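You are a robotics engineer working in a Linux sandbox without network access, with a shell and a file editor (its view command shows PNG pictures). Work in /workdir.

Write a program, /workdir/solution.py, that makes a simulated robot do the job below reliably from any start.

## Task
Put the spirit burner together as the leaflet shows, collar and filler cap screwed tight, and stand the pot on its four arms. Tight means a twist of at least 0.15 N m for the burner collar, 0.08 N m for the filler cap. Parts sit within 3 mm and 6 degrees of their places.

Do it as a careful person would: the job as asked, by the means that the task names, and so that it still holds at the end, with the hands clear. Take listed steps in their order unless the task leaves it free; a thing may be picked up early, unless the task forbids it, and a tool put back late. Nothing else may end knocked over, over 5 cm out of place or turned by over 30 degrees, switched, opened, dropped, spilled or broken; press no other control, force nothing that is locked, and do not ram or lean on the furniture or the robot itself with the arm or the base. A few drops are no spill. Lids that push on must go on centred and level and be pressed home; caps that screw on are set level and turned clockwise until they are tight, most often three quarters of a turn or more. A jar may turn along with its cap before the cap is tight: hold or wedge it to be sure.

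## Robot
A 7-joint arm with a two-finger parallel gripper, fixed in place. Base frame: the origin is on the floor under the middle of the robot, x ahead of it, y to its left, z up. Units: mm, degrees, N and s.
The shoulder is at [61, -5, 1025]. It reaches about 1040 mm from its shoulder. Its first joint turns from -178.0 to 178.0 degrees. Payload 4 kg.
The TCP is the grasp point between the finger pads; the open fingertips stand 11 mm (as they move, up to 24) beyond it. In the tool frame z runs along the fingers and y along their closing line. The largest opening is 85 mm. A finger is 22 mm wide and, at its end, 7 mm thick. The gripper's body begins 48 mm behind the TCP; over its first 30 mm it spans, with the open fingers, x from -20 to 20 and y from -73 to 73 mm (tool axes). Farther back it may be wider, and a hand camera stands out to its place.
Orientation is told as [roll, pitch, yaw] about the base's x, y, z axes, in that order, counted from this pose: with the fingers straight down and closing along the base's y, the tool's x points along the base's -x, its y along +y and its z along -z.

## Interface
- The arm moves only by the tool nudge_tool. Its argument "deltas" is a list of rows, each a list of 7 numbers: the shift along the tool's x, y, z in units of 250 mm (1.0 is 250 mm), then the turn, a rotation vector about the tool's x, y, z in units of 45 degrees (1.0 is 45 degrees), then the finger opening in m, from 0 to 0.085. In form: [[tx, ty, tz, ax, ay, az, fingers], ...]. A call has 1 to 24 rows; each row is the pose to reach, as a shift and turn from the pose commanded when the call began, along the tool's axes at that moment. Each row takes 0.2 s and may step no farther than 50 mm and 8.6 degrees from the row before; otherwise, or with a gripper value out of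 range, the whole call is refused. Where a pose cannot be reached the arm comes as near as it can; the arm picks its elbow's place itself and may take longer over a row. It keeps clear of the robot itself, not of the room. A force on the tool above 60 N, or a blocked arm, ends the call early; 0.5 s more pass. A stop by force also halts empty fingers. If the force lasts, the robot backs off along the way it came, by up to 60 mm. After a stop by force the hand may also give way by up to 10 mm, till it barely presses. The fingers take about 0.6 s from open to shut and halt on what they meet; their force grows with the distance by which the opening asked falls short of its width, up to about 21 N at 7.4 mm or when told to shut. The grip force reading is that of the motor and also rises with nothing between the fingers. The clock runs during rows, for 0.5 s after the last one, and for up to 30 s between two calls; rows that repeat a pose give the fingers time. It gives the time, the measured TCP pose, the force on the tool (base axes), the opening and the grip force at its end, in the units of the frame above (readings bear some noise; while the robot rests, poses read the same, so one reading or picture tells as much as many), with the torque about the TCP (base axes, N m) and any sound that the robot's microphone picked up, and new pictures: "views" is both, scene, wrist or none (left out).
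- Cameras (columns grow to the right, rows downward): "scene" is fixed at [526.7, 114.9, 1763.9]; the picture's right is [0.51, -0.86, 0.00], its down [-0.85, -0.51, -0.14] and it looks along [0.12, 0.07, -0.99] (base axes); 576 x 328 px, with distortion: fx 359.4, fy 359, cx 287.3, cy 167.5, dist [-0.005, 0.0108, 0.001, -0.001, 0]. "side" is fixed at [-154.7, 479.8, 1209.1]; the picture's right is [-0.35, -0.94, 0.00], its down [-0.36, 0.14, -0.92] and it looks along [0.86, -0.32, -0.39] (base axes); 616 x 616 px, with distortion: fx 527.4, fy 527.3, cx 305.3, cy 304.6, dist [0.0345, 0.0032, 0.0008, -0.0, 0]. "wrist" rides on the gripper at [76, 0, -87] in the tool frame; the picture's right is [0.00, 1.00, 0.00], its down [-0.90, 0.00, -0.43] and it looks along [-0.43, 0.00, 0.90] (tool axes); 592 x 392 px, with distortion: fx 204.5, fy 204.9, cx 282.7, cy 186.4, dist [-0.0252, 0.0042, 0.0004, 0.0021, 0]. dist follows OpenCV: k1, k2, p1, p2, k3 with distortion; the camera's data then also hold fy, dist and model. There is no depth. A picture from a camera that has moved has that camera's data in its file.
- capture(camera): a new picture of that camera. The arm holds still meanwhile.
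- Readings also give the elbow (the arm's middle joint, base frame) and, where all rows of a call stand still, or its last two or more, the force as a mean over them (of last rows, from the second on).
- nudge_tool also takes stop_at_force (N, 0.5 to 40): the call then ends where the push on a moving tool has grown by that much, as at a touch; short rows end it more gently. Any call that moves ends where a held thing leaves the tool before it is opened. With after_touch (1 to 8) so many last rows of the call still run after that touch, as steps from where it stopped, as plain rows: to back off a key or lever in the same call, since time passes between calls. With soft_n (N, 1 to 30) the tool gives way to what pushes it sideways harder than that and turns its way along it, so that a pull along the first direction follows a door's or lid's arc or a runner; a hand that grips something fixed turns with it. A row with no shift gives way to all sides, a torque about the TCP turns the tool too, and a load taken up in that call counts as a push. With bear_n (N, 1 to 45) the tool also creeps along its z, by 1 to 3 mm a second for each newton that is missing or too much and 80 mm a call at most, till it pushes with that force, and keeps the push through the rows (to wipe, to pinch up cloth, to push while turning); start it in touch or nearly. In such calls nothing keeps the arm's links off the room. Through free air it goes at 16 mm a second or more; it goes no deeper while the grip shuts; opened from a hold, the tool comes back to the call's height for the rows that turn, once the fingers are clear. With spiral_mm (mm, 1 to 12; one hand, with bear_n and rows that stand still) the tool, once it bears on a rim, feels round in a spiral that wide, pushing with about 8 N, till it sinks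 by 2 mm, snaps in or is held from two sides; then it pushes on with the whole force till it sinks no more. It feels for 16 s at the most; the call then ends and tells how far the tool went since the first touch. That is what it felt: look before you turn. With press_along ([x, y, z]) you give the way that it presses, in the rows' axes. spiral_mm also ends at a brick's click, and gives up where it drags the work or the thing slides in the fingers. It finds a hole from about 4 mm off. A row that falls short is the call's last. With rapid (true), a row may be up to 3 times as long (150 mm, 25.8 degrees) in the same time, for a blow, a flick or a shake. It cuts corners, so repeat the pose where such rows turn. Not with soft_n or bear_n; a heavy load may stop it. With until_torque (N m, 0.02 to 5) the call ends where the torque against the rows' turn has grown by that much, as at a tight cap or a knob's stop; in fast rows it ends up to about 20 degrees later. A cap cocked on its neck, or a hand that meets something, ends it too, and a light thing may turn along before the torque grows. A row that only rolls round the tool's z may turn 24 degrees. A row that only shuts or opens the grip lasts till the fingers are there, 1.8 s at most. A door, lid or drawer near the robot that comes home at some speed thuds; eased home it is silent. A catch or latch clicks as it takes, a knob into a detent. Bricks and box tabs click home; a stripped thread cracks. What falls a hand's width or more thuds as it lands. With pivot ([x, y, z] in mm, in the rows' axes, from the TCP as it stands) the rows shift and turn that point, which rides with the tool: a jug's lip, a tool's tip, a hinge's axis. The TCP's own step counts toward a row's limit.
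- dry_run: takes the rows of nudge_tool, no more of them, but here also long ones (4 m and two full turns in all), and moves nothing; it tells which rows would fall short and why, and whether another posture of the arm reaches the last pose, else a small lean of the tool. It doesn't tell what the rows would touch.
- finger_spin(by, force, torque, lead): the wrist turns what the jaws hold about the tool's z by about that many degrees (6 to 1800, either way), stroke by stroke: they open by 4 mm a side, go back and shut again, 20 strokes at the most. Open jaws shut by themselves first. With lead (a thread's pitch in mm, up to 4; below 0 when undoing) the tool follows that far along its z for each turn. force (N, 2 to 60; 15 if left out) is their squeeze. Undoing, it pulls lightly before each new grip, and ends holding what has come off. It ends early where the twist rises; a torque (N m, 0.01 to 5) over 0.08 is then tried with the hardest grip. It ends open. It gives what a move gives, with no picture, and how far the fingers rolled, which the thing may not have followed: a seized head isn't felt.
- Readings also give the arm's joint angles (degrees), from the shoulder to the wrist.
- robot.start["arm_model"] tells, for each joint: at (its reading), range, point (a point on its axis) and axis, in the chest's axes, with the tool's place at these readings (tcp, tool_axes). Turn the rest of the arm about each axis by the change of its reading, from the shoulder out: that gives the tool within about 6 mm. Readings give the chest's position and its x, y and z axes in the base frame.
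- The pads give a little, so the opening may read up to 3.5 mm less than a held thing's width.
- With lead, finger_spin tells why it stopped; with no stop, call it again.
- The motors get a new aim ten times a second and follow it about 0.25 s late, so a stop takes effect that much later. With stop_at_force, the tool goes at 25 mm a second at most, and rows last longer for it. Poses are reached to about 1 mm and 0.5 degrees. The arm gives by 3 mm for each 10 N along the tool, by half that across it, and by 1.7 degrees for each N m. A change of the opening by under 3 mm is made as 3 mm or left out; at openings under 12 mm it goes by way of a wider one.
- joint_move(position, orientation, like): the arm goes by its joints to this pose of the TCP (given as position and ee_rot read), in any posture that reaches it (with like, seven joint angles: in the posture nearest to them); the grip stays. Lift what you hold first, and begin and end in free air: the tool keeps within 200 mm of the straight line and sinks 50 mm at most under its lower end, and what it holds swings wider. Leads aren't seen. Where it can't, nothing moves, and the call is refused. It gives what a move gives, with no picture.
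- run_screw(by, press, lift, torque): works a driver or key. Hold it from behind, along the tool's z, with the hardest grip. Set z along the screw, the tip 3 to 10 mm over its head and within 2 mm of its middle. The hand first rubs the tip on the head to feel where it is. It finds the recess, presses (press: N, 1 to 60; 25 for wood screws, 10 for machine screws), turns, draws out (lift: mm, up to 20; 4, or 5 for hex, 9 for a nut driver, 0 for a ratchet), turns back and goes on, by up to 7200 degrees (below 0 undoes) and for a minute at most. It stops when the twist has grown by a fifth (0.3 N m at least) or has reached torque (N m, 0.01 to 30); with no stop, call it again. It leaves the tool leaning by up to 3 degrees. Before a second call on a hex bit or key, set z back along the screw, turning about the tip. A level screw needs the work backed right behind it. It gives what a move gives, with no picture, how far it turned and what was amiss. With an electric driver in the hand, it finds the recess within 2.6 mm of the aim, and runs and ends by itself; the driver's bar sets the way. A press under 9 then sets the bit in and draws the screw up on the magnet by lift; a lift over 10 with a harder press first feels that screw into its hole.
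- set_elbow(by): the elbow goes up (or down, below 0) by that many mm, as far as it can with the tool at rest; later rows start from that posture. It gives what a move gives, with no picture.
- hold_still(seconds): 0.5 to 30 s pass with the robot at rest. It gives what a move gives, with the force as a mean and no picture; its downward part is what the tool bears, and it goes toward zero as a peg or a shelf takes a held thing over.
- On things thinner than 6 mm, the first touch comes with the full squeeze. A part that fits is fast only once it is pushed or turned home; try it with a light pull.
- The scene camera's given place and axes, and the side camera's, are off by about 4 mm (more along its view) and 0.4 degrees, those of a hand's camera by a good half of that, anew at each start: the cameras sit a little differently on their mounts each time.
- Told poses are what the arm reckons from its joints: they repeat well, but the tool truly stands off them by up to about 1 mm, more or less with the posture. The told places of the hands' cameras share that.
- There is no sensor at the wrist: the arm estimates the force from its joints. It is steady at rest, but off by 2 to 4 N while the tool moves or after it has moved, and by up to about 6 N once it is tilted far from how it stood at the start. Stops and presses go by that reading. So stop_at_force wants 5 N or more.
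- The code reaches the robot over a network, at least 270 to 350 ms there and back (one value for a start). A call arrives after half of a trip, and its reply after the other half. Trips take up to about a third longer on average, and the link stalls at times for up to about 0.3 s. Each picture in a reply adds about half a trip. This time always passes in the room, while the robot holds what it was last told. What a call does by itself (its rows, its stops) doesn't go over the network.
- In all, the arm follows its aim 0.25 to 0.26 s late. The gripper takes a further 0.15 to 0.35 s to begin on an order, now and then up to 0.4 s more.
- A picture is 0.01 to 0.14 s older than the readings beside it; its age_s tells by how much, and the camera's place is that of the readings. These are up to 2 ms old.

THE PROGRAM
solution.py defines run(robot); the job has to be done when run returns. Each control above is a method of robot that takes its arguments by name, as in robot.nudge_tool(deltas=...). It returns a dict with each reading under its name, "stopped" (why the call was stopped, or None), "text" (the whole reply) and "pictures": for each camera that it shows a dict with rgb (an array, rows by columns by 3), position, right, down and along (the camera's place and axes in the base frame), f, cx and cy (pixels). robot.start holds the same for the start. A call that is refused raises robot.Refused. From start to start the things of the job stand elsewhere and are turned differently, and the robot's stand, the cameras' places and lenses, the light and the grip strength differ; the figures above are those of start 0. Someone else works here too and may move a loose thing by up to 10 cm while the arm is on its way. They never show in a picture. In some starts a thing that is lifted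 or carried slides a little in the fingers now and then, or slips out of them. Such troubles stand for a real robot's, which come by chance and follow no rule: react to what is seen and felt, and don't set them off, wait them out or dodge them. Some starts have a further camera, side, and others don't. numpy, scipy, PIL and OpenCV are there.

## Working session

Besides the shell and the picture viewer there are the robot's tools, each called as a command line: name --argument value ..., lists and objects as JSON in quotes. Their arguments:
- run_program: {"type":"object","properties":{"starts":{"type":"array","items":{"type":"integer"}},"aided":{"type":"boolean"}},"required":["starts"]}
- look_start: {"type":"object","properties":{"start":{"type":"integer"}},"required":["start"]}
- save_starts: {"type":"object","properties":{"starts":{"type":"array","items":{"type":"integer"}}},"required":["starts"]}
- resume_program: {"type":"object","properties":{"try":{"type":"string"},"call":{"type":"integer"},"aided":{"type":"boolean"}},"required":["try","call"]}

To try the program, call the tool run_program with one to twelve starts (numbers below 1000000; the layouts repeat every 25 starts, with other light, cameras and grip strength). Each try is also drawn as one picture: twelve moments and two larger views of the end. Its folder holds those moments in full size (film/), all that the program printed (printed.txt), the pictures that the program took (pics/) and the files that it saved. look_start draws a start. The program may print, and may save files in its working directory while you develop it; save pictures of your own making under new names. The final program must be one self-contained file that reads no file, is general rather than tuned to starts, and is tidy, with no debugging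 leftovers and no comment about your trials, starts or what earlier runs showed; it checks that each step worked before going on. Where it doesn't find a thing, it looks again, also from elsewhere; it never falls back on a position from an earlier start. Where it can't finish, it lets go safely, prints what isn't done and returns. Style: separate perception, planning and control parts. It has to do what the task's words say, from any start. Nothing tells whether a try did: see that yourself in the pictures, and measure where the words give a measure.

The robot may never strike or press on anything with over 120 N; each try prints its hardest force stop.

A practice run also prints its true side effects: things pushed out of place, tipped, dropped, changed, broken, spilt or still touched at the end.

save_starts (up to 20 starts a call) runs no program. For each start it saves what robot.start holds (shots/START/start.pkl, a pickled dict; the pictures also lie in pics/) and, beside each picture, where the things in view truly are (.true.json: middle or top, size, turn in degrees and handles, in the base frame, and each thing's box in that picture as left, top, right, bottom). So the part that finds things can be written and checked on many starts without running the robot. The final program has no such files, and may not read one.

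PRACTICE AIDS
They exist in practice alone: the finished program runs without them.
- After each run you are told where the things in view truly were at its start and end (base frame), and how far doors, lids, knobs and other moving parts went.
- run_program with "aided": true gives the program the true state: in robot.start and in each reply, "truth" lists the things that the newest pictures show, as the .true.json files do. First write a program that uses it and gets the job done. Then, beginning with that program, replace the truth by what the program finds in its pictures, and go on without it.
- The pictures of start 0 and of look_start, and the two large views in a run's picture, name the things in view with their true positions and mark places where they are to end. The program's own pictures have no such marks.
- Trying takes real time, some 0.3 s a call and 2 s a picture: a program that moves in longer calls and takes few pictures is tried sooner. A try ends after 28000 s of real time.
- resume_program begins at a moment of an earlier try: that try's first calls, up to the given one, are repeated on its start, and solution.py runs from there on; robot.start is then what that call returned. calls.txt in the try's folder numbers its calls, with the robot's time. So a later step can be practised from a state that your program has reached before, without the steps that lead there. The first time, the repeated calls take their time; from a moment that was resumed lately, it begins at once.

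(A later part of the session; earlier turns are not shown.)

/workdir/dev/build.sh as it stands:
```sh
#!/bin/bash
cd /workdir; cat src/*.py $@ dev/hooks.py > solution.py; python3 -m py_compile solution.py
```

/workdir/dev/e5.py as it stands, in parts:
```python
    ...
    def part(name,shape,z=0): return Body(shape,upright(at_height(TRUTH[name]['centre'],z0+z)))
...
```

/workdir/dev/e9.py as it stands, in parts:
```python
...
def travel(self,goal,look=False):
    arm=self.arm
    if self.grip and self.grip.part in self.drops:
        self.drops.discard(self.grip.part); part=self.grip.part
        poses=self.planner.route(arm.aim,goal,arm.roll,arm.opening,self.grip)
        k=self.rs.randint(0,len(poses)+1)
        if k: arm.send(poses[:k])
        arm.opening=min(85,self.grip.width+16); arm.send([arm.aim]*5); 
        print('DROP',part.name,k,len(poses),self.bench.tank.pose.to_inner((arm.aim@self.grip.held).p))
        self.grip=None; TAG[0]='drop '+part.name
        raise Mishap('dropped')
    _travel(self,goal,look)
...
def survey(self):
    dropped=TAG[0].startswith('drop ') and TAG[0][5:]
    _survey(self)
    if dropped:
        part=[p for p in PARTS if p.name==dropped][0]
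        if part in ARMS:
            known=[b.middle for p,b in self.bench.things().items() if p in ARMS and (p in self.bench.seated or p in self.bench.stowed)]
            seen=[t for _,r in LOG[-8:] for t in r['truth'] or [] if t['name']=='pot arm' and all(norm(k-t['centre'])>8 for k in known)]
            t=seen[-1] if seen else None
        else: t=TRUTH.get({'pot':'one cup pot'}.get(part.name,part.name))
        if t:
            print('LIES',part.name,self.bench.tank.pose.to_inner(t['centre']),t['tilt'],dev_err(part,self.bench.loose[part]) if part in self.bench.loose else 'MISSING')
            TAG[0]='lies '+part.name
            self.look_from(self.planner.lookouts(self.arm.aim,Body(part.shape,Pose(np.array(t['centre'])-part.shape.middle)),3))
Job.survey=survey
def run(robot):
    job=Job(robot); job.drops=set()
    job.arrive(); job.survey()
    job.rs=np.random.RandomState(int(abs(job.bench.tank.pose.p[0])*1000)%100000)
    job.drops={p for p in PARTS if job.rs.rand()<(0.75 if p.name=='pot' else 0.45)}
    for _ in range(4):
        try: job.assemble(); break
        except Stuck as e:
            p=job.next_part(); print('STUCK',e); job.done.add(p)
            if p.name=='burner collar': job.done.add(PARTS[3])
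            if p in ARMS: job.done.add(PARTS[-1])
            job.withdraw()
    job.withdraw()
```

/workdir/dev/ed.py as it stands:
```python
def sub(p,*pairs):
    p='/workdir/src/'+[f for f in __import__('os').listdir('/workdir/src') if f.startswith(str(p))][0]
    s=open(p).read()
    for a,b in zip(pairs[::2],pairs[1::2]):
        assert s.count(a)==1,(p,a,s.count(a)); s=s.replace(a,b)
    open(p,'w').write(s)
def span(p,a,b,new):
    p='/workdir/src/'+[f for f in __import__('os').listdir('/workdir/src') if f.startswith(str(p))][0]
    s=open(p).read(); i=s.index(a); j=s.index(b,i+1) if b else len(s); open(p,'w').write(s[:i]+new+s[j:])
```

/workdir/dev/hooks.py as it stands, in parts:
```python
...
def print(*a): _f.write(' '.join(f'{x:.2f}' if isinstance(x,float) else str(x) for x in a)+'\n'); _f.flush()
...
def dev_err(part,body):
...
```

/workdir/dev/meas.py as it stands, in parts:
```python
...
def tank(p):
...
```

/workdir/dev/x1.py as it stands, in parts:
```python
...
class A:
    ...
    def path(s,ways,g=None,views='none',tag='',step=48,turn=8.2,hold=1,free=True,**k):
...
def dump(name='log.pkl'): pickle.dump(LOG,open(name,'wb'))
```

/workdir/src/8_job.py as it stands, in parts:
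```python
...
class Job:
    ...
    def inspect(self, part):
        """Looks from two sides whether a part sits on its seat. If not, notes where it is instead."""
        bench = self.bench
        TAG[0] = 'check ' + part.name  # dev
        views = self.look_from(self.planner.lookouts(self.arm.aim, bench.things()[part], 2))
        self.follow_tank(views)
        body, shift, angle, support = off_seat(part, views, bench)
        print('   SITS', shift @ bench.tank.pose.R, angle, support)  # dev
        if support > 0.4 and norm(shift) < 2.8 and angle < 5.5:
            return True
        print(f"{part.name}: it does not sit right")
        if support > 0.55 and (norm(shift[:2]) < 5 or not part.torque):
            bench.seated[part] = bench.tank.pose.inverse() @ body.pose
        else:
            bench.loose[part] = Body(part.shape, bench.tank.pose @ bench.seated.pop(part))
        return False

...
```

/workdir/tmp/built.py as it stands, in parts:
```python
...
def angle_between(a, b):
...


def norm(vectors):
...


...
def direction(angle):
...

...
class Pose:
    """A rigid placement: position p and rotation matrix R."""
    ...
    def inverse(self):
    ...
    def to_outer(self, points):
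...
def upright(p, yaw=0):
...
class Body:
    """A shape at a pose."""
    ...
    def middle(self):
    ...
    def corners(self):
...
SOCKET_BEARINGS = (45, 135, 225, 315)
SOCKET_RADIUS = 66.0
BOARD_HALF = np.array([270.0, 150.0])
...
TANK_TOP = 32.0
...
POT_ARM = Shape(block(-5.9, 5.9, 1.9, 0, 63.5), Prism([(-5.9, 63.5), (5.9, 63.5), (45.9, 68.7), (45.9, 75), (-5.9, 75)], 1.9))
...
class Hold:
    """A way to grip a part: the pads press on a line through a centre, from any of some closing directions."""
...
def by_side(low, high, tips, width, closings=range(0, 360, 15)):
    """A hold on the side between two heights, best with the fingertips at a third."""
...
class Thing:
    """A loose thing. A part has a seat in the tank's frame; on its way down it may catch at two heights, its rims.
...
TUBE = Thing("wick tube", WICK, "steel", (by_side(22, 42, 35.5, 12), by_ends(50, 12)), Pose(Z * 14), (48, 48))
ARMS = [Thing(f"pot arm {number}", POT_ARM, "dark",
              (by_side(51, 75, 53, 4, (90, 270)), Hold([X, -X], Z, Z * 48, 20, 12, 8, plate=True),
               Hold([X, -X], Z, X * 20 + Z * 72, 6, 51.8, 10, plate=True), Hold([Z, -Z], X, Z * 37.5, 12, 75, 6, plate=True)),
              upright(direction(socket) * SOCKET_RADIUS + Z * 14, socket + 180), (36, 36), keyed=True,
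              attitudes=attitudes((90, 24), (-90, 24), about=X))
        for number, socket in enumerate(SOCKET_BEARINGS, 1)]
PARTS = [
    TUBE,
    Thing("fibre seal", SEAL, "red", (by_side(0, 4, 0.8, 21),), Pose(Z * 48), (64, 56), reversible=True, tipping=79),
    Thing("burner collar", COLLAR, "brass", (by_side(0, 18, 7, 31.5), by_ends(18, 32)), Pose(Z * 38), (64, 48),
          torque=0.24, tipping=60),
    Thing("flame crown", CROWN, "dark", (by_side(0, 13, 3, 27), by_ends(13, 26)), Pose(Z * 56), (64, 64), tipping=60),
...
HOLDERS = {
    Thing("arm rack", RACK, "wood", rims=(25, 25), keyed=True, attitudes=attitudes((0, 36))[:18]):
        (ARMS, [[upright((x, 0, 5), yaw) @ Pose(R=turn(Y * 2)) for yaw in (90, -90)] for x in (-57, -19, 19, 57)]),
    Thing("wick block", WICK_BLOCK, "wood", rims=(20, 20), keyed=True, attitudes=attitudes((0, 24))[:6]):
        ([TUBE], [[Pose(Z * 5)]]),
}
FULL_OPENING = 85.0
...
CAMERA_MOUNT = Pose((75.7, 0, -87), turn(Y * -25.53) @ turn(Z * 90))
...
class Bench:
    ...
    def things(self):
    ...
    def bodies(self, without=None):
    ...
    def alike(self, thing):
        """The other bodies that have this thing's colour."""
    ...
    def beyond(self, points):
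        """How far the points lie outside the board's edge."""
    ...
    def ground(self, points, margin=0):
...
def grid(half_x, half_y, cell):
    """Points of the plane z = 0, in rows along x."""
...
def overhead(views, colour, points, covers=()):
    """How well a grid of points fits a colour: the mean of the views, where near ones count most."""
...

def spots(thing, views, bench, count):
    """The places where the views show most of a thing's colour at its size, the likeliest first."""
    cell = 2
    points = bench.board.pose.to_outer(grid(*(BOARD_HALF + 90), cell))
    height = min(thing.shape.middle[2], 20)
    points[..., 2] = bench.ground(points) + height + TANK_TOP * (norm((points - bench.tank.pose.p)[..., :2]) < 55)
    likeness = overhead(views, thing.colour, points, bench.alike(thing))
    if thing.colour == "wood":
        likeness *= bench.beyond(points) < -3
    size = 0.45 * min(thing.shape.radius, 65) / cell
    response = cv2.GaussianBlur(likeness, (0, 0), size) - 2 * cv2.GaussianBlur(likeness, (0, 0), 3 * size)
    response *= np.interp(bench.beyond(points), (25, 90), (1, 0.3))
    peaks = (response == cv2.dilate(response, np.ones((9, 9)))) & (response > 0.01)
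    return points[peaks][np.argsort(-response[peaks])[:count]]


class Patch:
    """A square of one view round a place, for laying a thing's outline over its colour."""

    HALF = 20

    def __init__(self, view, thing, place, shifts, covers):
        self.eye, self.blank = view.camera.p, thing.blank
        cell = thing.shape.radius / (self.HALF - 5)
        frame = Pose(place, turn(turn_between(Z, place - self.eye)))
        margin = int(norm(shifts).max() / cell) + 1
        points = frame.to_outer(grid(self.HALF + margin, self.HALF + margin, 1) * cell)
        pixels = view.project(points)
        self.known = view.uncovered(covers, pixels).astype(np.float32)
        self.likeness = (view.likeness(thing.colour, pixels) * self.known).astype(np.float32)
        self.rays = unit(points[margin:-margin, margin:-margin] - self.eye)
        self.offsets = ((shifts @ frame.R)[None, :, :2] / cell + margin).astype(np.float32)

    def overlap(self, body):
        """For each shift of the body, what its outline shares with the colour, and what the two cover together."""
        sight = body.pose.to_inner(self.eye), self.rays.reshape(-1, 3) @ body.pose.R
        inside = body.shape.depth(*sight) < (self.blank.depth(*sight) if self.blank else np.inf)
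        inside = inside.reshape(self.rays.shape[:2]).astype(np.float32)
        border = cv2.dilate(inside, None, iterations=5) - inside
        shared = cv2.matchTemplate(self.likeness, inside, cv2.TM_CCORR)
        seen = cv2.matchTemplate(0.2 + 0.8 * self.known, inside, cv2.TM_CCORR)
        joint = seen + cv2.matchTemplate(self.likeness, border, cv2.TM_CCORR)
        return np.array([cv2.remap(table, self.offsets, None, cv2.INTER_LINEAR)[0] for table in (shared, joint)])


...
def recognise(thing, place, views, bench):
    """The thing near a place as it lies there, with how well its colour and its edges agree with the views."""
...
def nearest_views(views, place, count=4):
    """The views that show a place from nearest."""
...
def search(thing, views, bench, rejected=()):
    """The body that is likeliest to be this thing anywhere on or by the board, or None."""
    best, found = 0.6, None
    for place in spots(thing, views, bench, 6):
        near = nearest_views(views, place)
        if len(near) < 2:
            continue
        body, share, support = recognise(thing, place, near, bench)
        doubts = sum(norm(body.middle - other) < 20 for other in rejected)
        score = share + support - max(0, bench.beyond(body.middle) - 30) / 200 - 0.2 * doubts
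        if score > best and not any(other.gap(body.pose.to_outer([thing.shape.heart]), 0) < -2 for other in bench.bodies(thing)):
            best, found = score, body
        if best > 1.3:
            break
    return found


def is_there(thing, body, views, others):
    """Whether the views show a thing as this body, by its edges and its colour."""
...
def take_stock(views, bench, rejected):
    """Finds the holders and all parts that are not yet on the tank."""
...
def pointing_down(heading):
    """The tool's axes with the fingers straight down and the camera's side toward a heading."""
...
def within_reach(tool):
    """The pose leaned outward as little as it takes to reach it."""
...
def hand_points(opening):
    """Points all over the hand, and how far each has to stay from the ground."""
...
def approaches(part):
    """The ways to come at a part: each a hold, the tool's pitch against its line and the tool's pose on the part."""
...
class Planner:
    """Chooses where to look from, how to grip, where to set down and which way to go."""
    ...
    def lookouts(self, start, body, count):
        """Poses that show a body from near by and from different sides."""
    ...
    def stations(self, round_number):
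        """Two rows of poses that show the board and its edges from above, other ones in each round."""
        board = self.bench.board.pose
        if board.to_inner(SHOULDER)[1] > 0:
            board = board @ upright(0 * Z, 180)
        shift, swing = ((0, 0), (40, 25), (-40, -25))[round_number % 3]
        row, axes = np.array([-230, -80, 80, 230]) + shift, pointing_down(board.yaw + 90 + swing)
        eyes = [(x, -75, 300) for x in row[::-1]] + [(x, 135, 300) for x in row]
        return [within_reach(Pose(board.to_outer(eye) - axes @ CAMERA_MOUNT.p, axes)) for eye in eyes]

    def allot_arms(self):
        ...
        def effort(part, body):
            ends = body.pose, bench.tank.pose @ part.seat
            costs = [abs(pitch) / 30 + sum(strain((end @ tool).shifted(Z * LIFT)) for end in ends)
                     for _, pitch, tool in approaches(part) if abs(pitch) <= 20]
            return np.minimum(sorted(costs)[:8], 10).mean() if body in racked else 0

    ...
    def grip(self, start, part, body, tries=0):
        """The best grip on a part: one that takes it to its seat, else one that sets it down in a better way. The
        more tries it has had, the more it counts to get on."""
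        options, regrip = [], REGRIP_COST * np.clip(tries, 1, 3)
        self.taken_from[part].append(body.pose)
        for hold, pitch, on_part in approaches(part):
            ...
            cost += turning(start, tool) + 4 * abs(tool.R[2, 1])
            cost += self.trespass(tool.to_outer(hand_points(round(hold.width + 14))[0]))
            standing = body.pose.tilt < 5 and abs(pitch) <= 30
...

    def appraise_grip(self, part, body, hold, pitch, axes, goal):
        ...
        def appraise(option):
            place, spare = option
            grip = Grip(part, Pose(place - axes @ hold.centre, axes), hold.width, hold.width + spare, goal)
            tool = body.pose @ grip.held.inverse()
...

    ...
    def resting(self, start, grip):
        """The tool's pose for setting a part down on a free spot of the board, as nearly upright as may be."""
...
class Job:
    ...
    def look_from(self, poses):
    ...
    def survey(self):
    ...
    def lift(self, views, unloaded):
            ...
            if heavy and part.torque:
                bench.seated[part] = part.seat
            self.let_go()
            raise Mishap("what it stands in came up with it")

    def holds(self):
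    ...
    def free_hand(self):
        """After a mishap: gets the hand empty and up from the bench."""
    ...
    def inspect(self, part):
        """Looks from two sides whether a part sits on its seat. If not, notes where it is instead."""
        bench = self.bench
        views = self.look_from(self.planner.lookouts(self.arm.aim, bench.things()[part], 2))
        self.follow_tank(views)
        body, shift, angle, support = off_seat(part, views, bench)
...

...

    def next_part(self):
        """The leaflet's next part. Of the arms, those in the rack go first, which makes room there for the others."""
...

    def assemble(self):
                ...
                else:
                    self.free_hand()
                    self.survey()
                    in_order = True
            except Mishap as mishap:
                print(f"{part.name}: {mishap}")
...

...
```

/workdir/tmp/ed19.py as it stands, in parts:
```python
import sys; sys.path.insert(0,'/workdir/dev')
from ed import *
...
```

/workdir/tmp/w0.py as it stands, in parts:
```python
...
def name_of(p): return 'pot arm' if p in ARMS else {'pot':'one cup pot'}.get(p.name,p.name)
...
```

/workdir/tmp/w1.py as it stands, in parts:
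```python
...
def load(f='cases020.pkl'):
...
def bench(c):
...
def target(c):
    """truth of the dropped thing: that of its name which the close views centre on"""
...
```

```bash
cd /workdir/tmp && cat > ed20.py <<'E'
import sys; sys.path.insert(0,'/workdir/dev')
from ed import *
span(4,'def spots(','class Patch','''def blobs(thing, views, bench, height, size, surround):
    """The places on the ground or the tank over which, at a height, a patch of the thing's colour and of a size stands
    out from its surround; the clearest first."""
    cell = 2
    points = bench.board.pose.to_outer(grid(*(BOARD_HALF + 90), cell))
    points[..., 2] = bench.ground(points) + TANK_TOP * (norm((points - bench.tank.pose.p)[..., :2]) < 55)
    likeness = overhead(views, thing.colour, points + Z * height, bench.alike(thing))
    if thing.colour == "wood":
        likeness *= bench.beyond(points) < -3
    narrow, wide = (cv2.GaussianBlur(likeness, (0, 0), spread / cell) for spread in (size, 3 * size))
    response = (narrow - surround * wide) * np.interp(bench.beyond(points), (25, 90), (1, 0.3))
    peaks = (response == cv2.dilate(response, np.ones((9, 9)))) & (response > 0.01)
    return points[peaks][np.argsort(-response[peaks])]


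def spots(thing, views, bench):
    """The places where a thing may be, the likeliest first. Of a standing tube it is the wick that stands out."""
    height, size = min(thing.shape.middle[2], 20), 0.45 * min(thing.shape.radius, 65)
    sieves = [(height, size, 2), (height, size, 1)] + [(48, 4, 1.5)] * (thing is TUBE)
    ranked = [entry for sieve in sieves for entry in enumerate(blobs(thing, views, bench, *sieve)[:6])]
    places = []
    for _, place in sorted(ranked, key=lambda entry: entry[0]):
        if all(norm(place - other) > 8 for other in places):
            places.append(place)
    return [place + Z * height for place in places[:8]]


''')
sub(4,'''    for place in spots(thing, views, bench, 6):
        near = nearest_views(views, place)
        if len(near) < 2:
            continue
''','''    for place in spots(thing, views, bench):
        near = nearest_views(views, place)
        if not near:
            continue
''','''        doubts = sum(norm(body.middle - other) < 20 for other in rejected)
''','''        doubts = sum(norm(body.middle - other) < 20 for other in rejected) + (len(near) == 1)
''')
sub(5,'''        shift, swing = ((0, 0), (40, 25), (-40, -25))[round_number % 3]
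        row, axes = np.array([-230, -80, 80, 230]) + shift, pointing_down(board.yaw + 90 + swing)
        eyes = [(x, -75, 300) for x in row[::-1]] + [(x, 135, 300) for x in row]
        return [within_reach(Pose(board.to_outer(eye) - axes @ CAMERA_MOUNT.p, axes)) for eye in eyes]
''','''        end, far, swing = ((230, 135, 0), (265, 170, 25), (200, 170, -25))[round_number % 3]
        row = np.linspace(-end, end, 4)
        eyes = [Pose(board.to_outer((x, y, 300)), pointing_down(board.yaw + 90 + angle))
                for xs, y, angle in ((row[::-1], far - 210, swing), (row, far, 0)) for x in xs]
        return [within_reach(eye @ Pose(-CAMERA_MOUNT.p)) for eye in eyes]
''','''hold.width, hold.width + spare, goal)''','''hold.width, min(hold.width + spare, FULL_OPENING), goal)''',
'''hand_points(round(hold.width + 14))''','''hand_points(round(min(hold.width + 14, FULL_OPENING)))''')
sub(8,'''        print('   SITS', shift @ bench.tank.pose.R, angle, support)  # dev
        if support > 0.4 and norm(shift) < 2.8 and angle < 5.5:
            return True
        print(f"{part.name}: it does not sit right")
        if support > 0.55 and (norm(shift[:2]) < 5 or not part.torque):
''','''        there = is_there(part, body, views, bench.bodies(part))
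        print('   SITS', shift @ bench.tank.pose.R, angle, support, there)  # dev
        if there and norm(shift) < 2.8 and angle < 5.5:
            return True
        print(f"{part.name}: it does not sit in its place")
        if there and support > 0.55 and (norm(shift[:2]) < 5 or not part.torque):
''','''        views = self.look_from(self.planner.lookouts(self.arm.aim, bench.things()[part], 2))
''','''        bench.seated[part] = part.seat
        views = self.look_from(self.planner.lookouts(self.arm.aim, bench.things()[part], 2))
''','''    def next_part(self):''','''    def recover(self, part):
        """After a mishap: empties the hand and takes stock anew. A lost part may have fallen into its place."""
        self.free_hand()
        if part not in self.bench.loose and self.inspect(part) and not part.torque:
            self.done.add(part)
        else:
            self.survey()

    def next_part(self):''','''                    self.free_hand()
                    self.survey()
                    in_order = True
''','''                    self.recover(part)
                    in_order = True
''')
E
python3 ed20.py; export OMP_NUM_THREADS=1; L="0 12 14 18 30 38 45 23 29 33"; python3 w7.py 0 $L > o0.txt 2>&1 & python3 w7.py 1 $L > o1.txt 2>&1; wait; sort -n o0.txt o1.txt
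```

```text
0 wick tube e1 close e1 t0/0 0.60 0.67 [] 14
12 wick tube e0 close e0 t0/0 0.46 0.68 [] 23
14 fibre seal e3 close e1 t0/0 0.77 0.85 ['wind guard:379'] 20
18 fibre seal e1 close e1 t0/0 0.83 0.93 ['wind guard:30'] 18
23 wick tube e1 close e0 t1/0 0.33 0.71 [] 13
29 wick tube e1 close e13 t179/0 0.30 0.38 [] 15
30 burner collar e0 close e1 t90/90 0.85 0.77 ['-pot'] 14
33 pot arm 1 e1 close e0 t35/35 0.52 0.64 ['-pot'] 65
38 wick tube e0 close e0 t0/0 0.43 0.63 [] 15
45 wick tube e1 close e1 t0/0 0.24 0.74 [] 18
```

```bash
cd /workdir/tmp && cat > ed21.py <<'E'
import sys; sys.path.insert(0,'/workdir/dev')
from ed import *
sub(8,'''            self.done.add(part)
        else:
            self.survey()
''','''            self.done.add(part)
        self.survey()
''')
E
python3 ed21.py; cat > w11.py <<'E'
from w1 import *
import warnings,collections; warnings.simplefilter('ignore')
C=load(); out={}
idx=[i for i,c in enumerate(C) if (c['part'] in ARMS or c['part'] is TUBE) and i not in (4,28,44,56,5,41,52,23,29)][int(sys.argv[1])::2]
for i in idx:
    c=C[i]; b=bench(c); t=target(c); p=c['part']; tc=np.array(t['centre'],float)
    take_stock(c['survey'],b,collections.defaultdict(list))
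    q=min([q for q in b.loose if name_of(q)==name_of(p)],key=lambda q:norm(b.loose[q].middle-tc))
    b.loose[q]=recognise(q,b.loose[q].pose.to_outer(q.shape.heart),c['close'],b)[0]
    T=PARTS+list(HOLDERS)
    out[i]=(T.index(q),{T.index(k):v.pose for k,v in b.loose.items()},[T.index(k) for k in b.stowed])
pickle.dump(out,open('stock%s.pkl'%sys.argv[1],'wb'))
E
export OMP_NUM_THREADS=1; python3 w11.py 0 & python3 w11.py 1; wait
cat > w12.py <<'E'
from w1 import *
import warnings,collections; warnings.simplefilter('ignore')
C=load(); S={**pickle.load(open('stock0.pkl','rb')),**pickle.load(open('stock1.pkl','rb'))}; T=PARTS+list(HOLDERS)
for i in sorted(S):
    c=C[i]; b=bench(c); q,L,st=S[i]; b.loose={T[k]:Body(T[k].shape,v) for k,v in L.items()}; b.stowed={T[k] for k in st}
    body=b.loose[T[q]]
    if T[q] in ARMS:
        for k in list(b.stowed):
            if k in ARMS: b.stowed.discard(k); b.seated[k]=k.seat; del b.loose[k]
    pl=Planner(b); p=T[q]; start=c['close'][-1].tool; t0=time.time()
    g=pl.grip(start,p,body,1)
    s=f"{i} {p.name} tilt {body.pose.tilt:.0f} normal {angle_between(body.pose.R[:,1],Z):.0f} "
    if g is None: print(s,'NO GRIP'); continue
    tool=body.pose@g.held.inverse()
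    s+=f"{g.goal} w{g.width} lean {180-tool.tilt:.0f} pitch {180-g.held.tilt:.0f}"
    if g.goal=='board':
        del b.loose[p]; r=pl.resting(tool,g)
        s+=' NO REST' if r is None else f" -> tilt {(r@g.held).tilt:.0f} normal {angle_between((r@g.held).R[:,1],Z):.0f} bar {(r@g.held).R[2,0]:.1f} hover {Body(p.shape,r@g.held).corners[:,2].min()-b.level:.0f}"
    print(s,round(time.time()-t0))
E
python3 w12.py
```

```text
Still running in the background as job /tmp/bash_jobs.1000/d9770b76b227 (pid 8054).
```

```bash
cat /tmp/bash_jobs.1000/d9770b76b227/stdout; tail -5 /tmp/bash_jobs.1000/d9770b76b227/stderr
```

```text
0 wick tube tilt 0 normal 90 seat w12 lean 0 pitch 0 1
2 pot arm 4 tilt 90 normal 180 board w75 lean 15 pitch 90 -> tilt 90 normal 165 bar 0.3 hover 0 3
3 pot arm 4 tilt 90 normal 180 board w12 lean 0 pitch 90 -> tilt 92 normal 178 bar 0.0 hover -0 2
9 pot arm 4 tilt 59 normal 90 seat w4 lean 22 pitch 38 0
10 pot arm 4 tilt 90 normal 0 board w12 lean 0 pitch 90 -> tilt 92 normal 2 bar 0.0 hover -0 2
11 pot arm 4 tilt 90 normal 0 board w12 lean 0 pitch 90 -> tilt 92 normal 2 bar 0.0 hover -0 2
12 wick tube tilt 0 normal 90 seat w12 lean 0 pitch 0 1
17 pot arm 4 tilt 90 normal 180 board w75 lean 0 pitch 90 -> tilt 90 normal 180 bar 0.0 hover -0 2
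21 pot arm 4 tilt 59 normal 90 seat w4 lean 39 pitch 20 0
22 pot arm 3 tilt 118 normal 28 board w12 lean 5 pitch 112 -> tilt 98 normal 8 bar 0.0 hover 7 2
27 pot arm 4 tilt 78 normal 90 board w4 lean 12 pitch 90 -> tilt 92 normal 90 bar -1.0 hover -0 1
33 pot arm 4 tilt 35 normal 90 seat w4 lean 5 pitch 30 19
37 pot arm 4 tilt 58 normal 90  NO GRIP
38 wick tube tilt 0 normal 90 seat w12 lean 0 pitch 0 1
43 pot arm 4 tilt 6 normal 87 seat w4 lean 4 pitch 4 4
45 wick tube tilt 0 normal 90 seat w12 lean 0 pitch 0 1
50 pot arm 4 tilt 90 normal 180 board w12 lean 0 pitch 90 -> tilt 92 normal 178 bar 0.0 hover -0 2
51 pot arm 2 tilt 89 normal 168  NO GRIP
55 pot arm 4 tilt 90 normal 0  NO GRIP
57 pot arm 4 tilt 90 normal 13 board w75 lean 2 pitch 90 -> tilt 90 normal 15 bar 0.3 hover -0 2
```

```bash
cd /workdir/tmp && cat > ed22.py <<'E'
import sys; sys.path.insert(0,'/workdir/dev')
from ed import *
span(2,'ARMS = [Thing(','PARTS = [','''ARM_HOLDS = (
    by_side(51, 75, 53, 4, (90, 270)), Hold([X, -X], Z, Z * 48, 20, 12, 8, plate=True),
    by_side(28, 52, 30, 4, (90, 270)), Hold([X, -X], Z, Z * 28, 20, 12, 8, plate=True),
    Hold([Y, -Y], X, X * 30 + Z * 71, 24, 4, 10), Hold([Z, -Z], X, X * 30 + Z * 70, 20, 10, 8, plate=True),
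    by_side(2, 26, 4, 4, (90, 270)), Hold([X, -X], Z, Z * 8, 16, 12, 8, plate=True),
    Hold([X, -X], Z, X * 20 + Z * 72, 6, 51.8, 10, plate=True), Hold([Z, -Z], X, Z * 37.5, 12, 75, 6, plate=True))
ARMS = [Thing(f"pot arm {number}", POT_ARM, "dark", ARM_HOLDS,
              upright(direction(socket) * SOCKET_RADIUS + Z * 14, socket + 180), (36, 36), keyed=True,
              attitudes=attitudes((90, 24), (-90, 24), about=X))
        for number, socket in enumerate(SOCKET_BEARINGS, 1)]
''')
E
python3 ed22.py; python3 w12.py | grep arm
```

```text
2 pot arm 4 tilt 90 normal 180 board w12 lean 0 pitch 90 -> tilt 92 normal 178 bar 0.0 hover 0 4
3 pot arm 4 tilt 90 normal 180 board w12 lean 0 pitch 90 -> tilt 92 normal 178 bar 0.0 hover -0 3
9 pot arm 4 tilt 59 normal 90 seat w4 lean 14 pitch 45 1
10 pot arm 4 tilt 90 normal 0 board w12 lean 0 pitch 90 -> tilt 92 normal 2 bar 0.0 hover -0 2
11 pot arm 4 tilt 90 normal 0 board w12 lean 0 pitch 90 -> tilt 92 normal 2 bar 0.0 hover -0 2
17 pot arm 4 tilt 90 normal 180 board w75 lean 0 pitch 90 -> tilt 90 normal 180 bar 0.0 hover -0 3
21 pot arm 4 tilt 59 normal 90 seat w4 lean 39 pitch 20 1
22 pot arm 3 tilt 118 normal 28 board w12 lean 5 pitch 112 -> tilt 98 normal 8 bar 0.0 hover 7 4
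27 pot arm 4 tilt 78 normal 90 board w4 lean 12 pitch 90 -> tilt 92 normal 90 bar -1.0 hover -0 1
33 pot arm 4 tilt 35 normal 90 seat w4 lean 5 pitch 30 20
37 pot arm 4 tilt 58 normal 90 board w4 lean 39 pitch 97 -> tilt 93 normal 90 bar -1.0 hover -0 77
43 pot arm 4 tilt 6 normal 87 seat w4 lean 4 pitch 4 11
50 pot arm 4 tilt 90 normal 180 board w12 lean 0 pitch 90 -> tilt 92 normal 178 bar 0.0 hover -0 2
51 pot arm 2 tilt 89 normal 168 board w10 lean 4 pitch 90 -> tilt 90 normal 172 bar 0.1 hover -0 8
55 pot arm 4 tilt 90 normal 0 board w12 lean 0 pitch 90 -> tilt 92 normal 2 bar 0.0 hover -0 2
57 pot arm 4 tilt 90 normal 13 board w75 lean 2 pitch 90 -> tilt 90 normal 15 bar 0.3 hover -0 7
```

```bash
cd /workdir/tmp && cat > ed23.py <<'E'
import sys; sys.path.insert(0,'/workdir/dev')
from ed import *
sub(5,'''for _, pitch, tool in approaches(part) if abs(pitch) <= 20]''','''for hold, pitch, tool in approaches(part) if hold is part.holds[0] and abs(pitch) <= 20]''')
E
python3 ed23.py; cat u17.py
```

```text
from u15 import *
def sim(b,pl,p,start,out,always=False):
    for k in range(5):
        g=pl.grip(start,p,b.loose[p],k+1)
        if g is None: out.append(p.name[-5:]+' NONE'); break
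        pick=b.loose[p].pose@g.held.inverse(); del b.loose[p]; b.stowed.discard(p)
        desc=f"{p.name[-5:]} w{g.width:.0f} p{180-g.held.tilt:.0f}"+(f" c{bearing(g.held.R[1])%180:.0f} z{g.held.p[2]:.0f}" if p.name=="pot" else "")
        if g.goal=='board':
            tool=pl.resting(pick,g)
            if tool is None: out.append(desc+' NOREST'); break
            b.loose[p]=Body(p.shape,tool@g.held); start=tool; out.append(desc+f' board t{b.loose[p].pose.tilt:.0f}'); continue
        c,be=pl.docking(pick,g,[b.seat(p)] if g.goal=='seat' else b.free_slots(p)); tool=be.host.pose@be.seat@g.held.inverse(); start=tool
        if g.goal=='slot': b.loose[p]=Body(p.shape,be.host.pose@be.seat); b.stowed.add(p); out.append(desc+f' slot c{c:.1f}'); continue
        L=max(norm(to_wrist(pick.shifted(Z*LIFT))),norm(to_wrist(tool.shifted(Z*(p.rims[0]+HOVER-p.seat.p[2])))))
        if always or k or L>724 or g.held.tilt<170 or (c>1.5 and not p.torque) or (p in ARMS and g.width>5): out.append(desc+f" L{L:.0f} c{c:.1f}")
        break
    b.loose.pop(p,None)
    return start
if __name__=='__main__':
  for s in map(int,sys.argv[1:]):
    b=bench_of(s); pl=Planner(b); start=Pose((550,200,900),pointing_down(20)); out=[]; t0=time.time(); pl.allot_arms(); out.append(f"{time.time()-t0:.1f}s")
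    for p in PARTS:
        if p in b.loose: start=sim(b,pl,p,start,out)
        b.seated[p]=p.seat
    print(s,'|'.join(out),f'{time.time()-t0:.0f}s',flush=True)
```

```bash
cd /workdir/tmp && export OMP_NUM_THREADS=1; python3 u17.py $(seq 0 2 24) > o0.txt 2>&1 & python3 u17.py $(seq 1 2 23) > o1.txt 2>&1; wait; sort -n o0.txt o1.txt | cut -c1-330
```

```text
0 0.3s|r cap w21 p20 L672 c0.3|pot w55 p16 c150 z52 L709 c0.0 25s
1 0.3s|crown w27 p22 L541 c0.4|uffer w21 p20 L674 c3.2|arm 4 w4 p0 L595 c1.5 18s
2 0.2s|arm 1 w4 p0 L628 c1.7|pot w55 p30 c30 z67 L647 c0.0 19s
3 0.2s 17s
4 0.2s|r cap w21 p20 L575 c0.5|uffer w21 p22 L695 c3.3|arm 4 w4 p0 L613 c1.7 17s
5 0.2s|uffer w21 p30 L671 c1.5|arm 1 w4 p0 L645 c1.7|pot w55 p20 c120 z51 L674 c1.6 17s
6 0.2s|guard w58 p22 L553 c0.0|uffer w21 p22 L683 c1.4|arm 1 w4 p0 L667 c1.8 17s
7 0.2s|r cap w21 p30 L562 c1.0 16s
8 0.2s 18s
9 0.2s|crown w27 p30 L566 c0.7|r cap w21 p30 board t0|r cap w21 p0 L598 c2.4 21s
10 0.2s|r cap w21 p30 L605 c0.8|uffer w21 p30 L704 c1.6|arm 1 w4 p0 L667 c1.8 17s
11 0.2s|r cap w21 p22 L608 c0.6 18s
12 0.2s|crown w27 p22 L638 c0.4|arm 4 w4 p8 L703 c1.8 18s
13 0.2s| seal w21 p16 L637 c0.0|arm 1 w4 p0 L691 c1.7|pot w55 p16 c60 z52 L709 c0.1 19s
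14 0.2s 18s
15 0.2s|uffer w21 p20 L630 c0.8|pot w55 p12 c45 z52 L709 c0.4 20s
16 0.3s|r cap w21 p22 L588 c0.7 20s
17 0.3s|crown w27 p22 L603 c0.4|arm 1 w4 p0 L691 c1.7 17s
18 0.2s| tube w12 p0 L724 c1.6| seal w21 p14 L706 c0.1|guard w58 p0 L725 c0.6|uffer w21 p20 L731 c3.8|arm 1 w52 p16 L729 c1.3|arm 2 w4 p10 L729 c1.7|pot w55 p20 c150 z51 L707 c0.0 42s
19 0.2s|crown w27 p30 L504 c0.5|uffer w21 p0 L684 c3.4|arm 4 w4 p6 L677 c1.7 22s
20 0.2s|pot w55 p22 c75 z50 L711 c0.4 17s
21 0.3s|guard w58 p20 L611 c0.0|uffer w21 p30 L686 c1.7|arm 1 w4 p0 L675 c1.6|pot w55 p12 c30 z52 L706 c0.2 20s
22 0.2s|pot w55 p22 c105 z50 board t0|pot w55 p10 c15 z53 L734 c1.3 23s
23 0.3s| seal w21 p18 L624 c0.0|guard w58 p20 L604 c0.0|uffer w21 p18 L639 c0.9 20s
24 0.2s 18s
```

```bash
cd /workdir; ls runs | grep -E '^01[6-9]|^020' | tr '\n' ' '; for r in runs/0*_start{18,43,118,143,168}; do [ -d $r ] && echo $r && grep -A6 '===== pot arm' $r/log.txt | grep -E '=====' -A0 | wc -l && grep -E '=====|   grip' $r/log.txt | grep -A1 'pot arm' | tr '\n' ' ' | cut -c1-700; echo; done; cat tmp/u15.py
```

```text
016_start1 016_start10 016_start13 016_start17 016_start19 016_start22 016_start23 016_start24 016_start3 016_start4 016_start5 016_start8 017_start0 017_start12 017_start18 017_start6 018_start102 018_start107 018_start109 018_start111 018_start113 018_start114 018_start115 018_start116 018_start118 018_start120 018_start121 018_start122 019_start125 019_start126 019_start128 019_start129 019_start130 019_start131 019_start133 019_start134 019_start135 019_start137 019_start138 019_start142 020_start144 020_start145 020_start147 020_start148 020_start149 020_start150 020_start152 020_start157 020_start159 020_start161 020_start164 020_start168 runs/008_start18
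0

runs/017_start18
0


runs/018_start118
7
===== pot arm 1    grip seat [-19.85  20.    79.4 ] 164.00 51.80 65.80 ===== pot arm 2    grip seat [-10.02 -20.    81.48] 172.00 51.80 65.80 ===== pot arm 3    grip seat [ 0.  0. 77.] 180.00 4 18 ===== pot arm 4    grip seat [-2.2   0.   76.96] 178.00 4 18 


runs/020_start168
31
===== pot arm 1    grip seat [-19.85  20.    79.4 ] 164.00 51.80 65.80 ===== pot arm 2 ===== pot arm 1 ===== pot arm 2 ===== pot arm 1 ===== pot arm 2 ===== pot arm 1 ===== pot arm 2 ===== pot arm 2    grip seat [-10.02 -20.    81.48] 172.00 51.80 65.80 ===== pot arm 3    grip seat [-2.2   0.   76.96] 178.00 4 18 ===== pot arm 4 ===== pot arm 1 ===== pot arm 4    grip seat [ 0.  0. 77.] 180.00 4 18 ===== pot arm 1 ===== pot arm 1 ===== pot arm 1 

import sys; sys.path.insert(0,'/workdir/dev')
from lib import *
from tab import things
def bench_of(s):
    T=things(s); g=lambda n:[t for t in T if t['name']==n]
    b=Bench(); t=g('spirit tank')[0]; b.tank=Body(TANK,upright((*t['centre'][:2],737),t['yaw']))
    w=g('wick tube')[0]['centre']; b.board=Body(BOARD,upright((w[0]+163,w[1]-28,737),-45))
    rack,blk=HOLDERS; b.loose[blk]=Body(WICK_BLOCK,upright((*w[:2],737),-45)); b.loose[TUBE]=Body(WICK,Pose((*w[:2],742)))
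    b.loose[rack]=Body(RACK,upright((w[0]+223,w[1]-216,737),-45))
    slots=sorted([b.loose[rack].pose@sl[0] for sl in HOLDERS[rack][1]],key=lambda p:norm(p.p-SHOULDER))
    for a,p in zip(ARMS,slots): b.loose[a]=Body(POT_ARM,p@Pose(R=turn(Y*1.0))); b.stowed.add(a)
    for p in PARTS:
        ts=g({'pot':'one cup pot'}.get(p.name,p.name))
        if ts and p is not TUBE:
            t=ts[0]
            if t['tilt']<3: b.loose[p]=Body(p.shape,upright((*t['centre'][:2],t['foot_top_z'][0]),t['yaw'])@Pose(-p.shape.middle*(1,1,0)))
    return b
if __name__=='__main__':
  for s in map(int,sys.argv[1:]):
    b=bench_of(s); pl=Planner(b); start=Pose((550,200,900),pointing_down(20)); out=[]; t0=time.time()
    for p in PARTS:
        if p in b.loose:
            g=pl.grip(start,p,b.loose[p])
            if g is None: out.append(p.name[-5:]+' NONE')
            elif g.goal!="seat": out.append(p.name[-5:]+' '+g.goal)
            else:
                pick=b.loose[p].pose@g.held.inverse(); c,be=pl.docking(pick,g,[b.seat(p)]); tool=b.tank.pose@be.seat@g.held.inverse(); start=tool
                L=max(norm(to_wrist(pick.shifted(Z*LIFT))),norm(to_wrist(tool.shifted(Z*(p.rims[0]+HOVER-p.seat.p[2])))))
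                if L>724 or g.held.tilt<170 or c>1.5: out.append(f"{p.name[-5:]} p{180-g.held.tilt:.0f} L{L:.0f} c{c:.1f}")
            del b.loose[p]; b.stowed.discard(p)
        if p.torque:
            c,tool=pl.docking(start,central_grip(p),[b.seat(p)])
            if c>1: out.append(f'{p.name[-5:]} screw {c:.1f}')
        b.seated[p]=p.seat
    print(s,round(norm((b.tank.pose.p-SHOULDER)[:2])),round(b.tank.pose.yaw),'|'.join(out),f'{time.time()-t0:.0f}s')
```

```bash
cd /workdir && python3 - <<'E'
s=open('dev/e9.py').read()
s=s.replace("self.grip=None; TAG[0]='drop '+part.name","self.grip=None; self.dropped=part.name")
s=s.replace("    dropped=TAG[0].startswith('drop ') and TAG[0][5:]\n","    dropped=getattr(self,'dropped',None); self.dropped=None\n")
s=s.replace("""            TAG[0]='lies '+part.name
            self.look_from(self.planner.lookouts(self.arm.aim,Body(part.shape,Pose(np.array(t['centre'])-part.shape.middle)),3))
""","""            if part not in self.bench.things():
                TAG[0]='lies '+part.name
                self.look_from(self.planner.lookouts(self.arm.aim,Body(part.shape,Pose(np.array(t['centre'])-part.shape.middle)),3))
""")
s=s.replace("dev_err(part,self.bench.loose[part]) if part in self.bench.loose else 'MISSING'","dev_err(part,self.bench.things()[part]) if part in self.bench.things() else 'MISSING'")
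s=s.replace("(0.75 if p.name=='pot' else 0.45)","(0.5 if p.name in('pot','burner collar','filler cap') else 0.3)")
open('dev/e9.py','w').write(s)
E
dev/build.sh dev/e9.py
```

```text
(no output)
```

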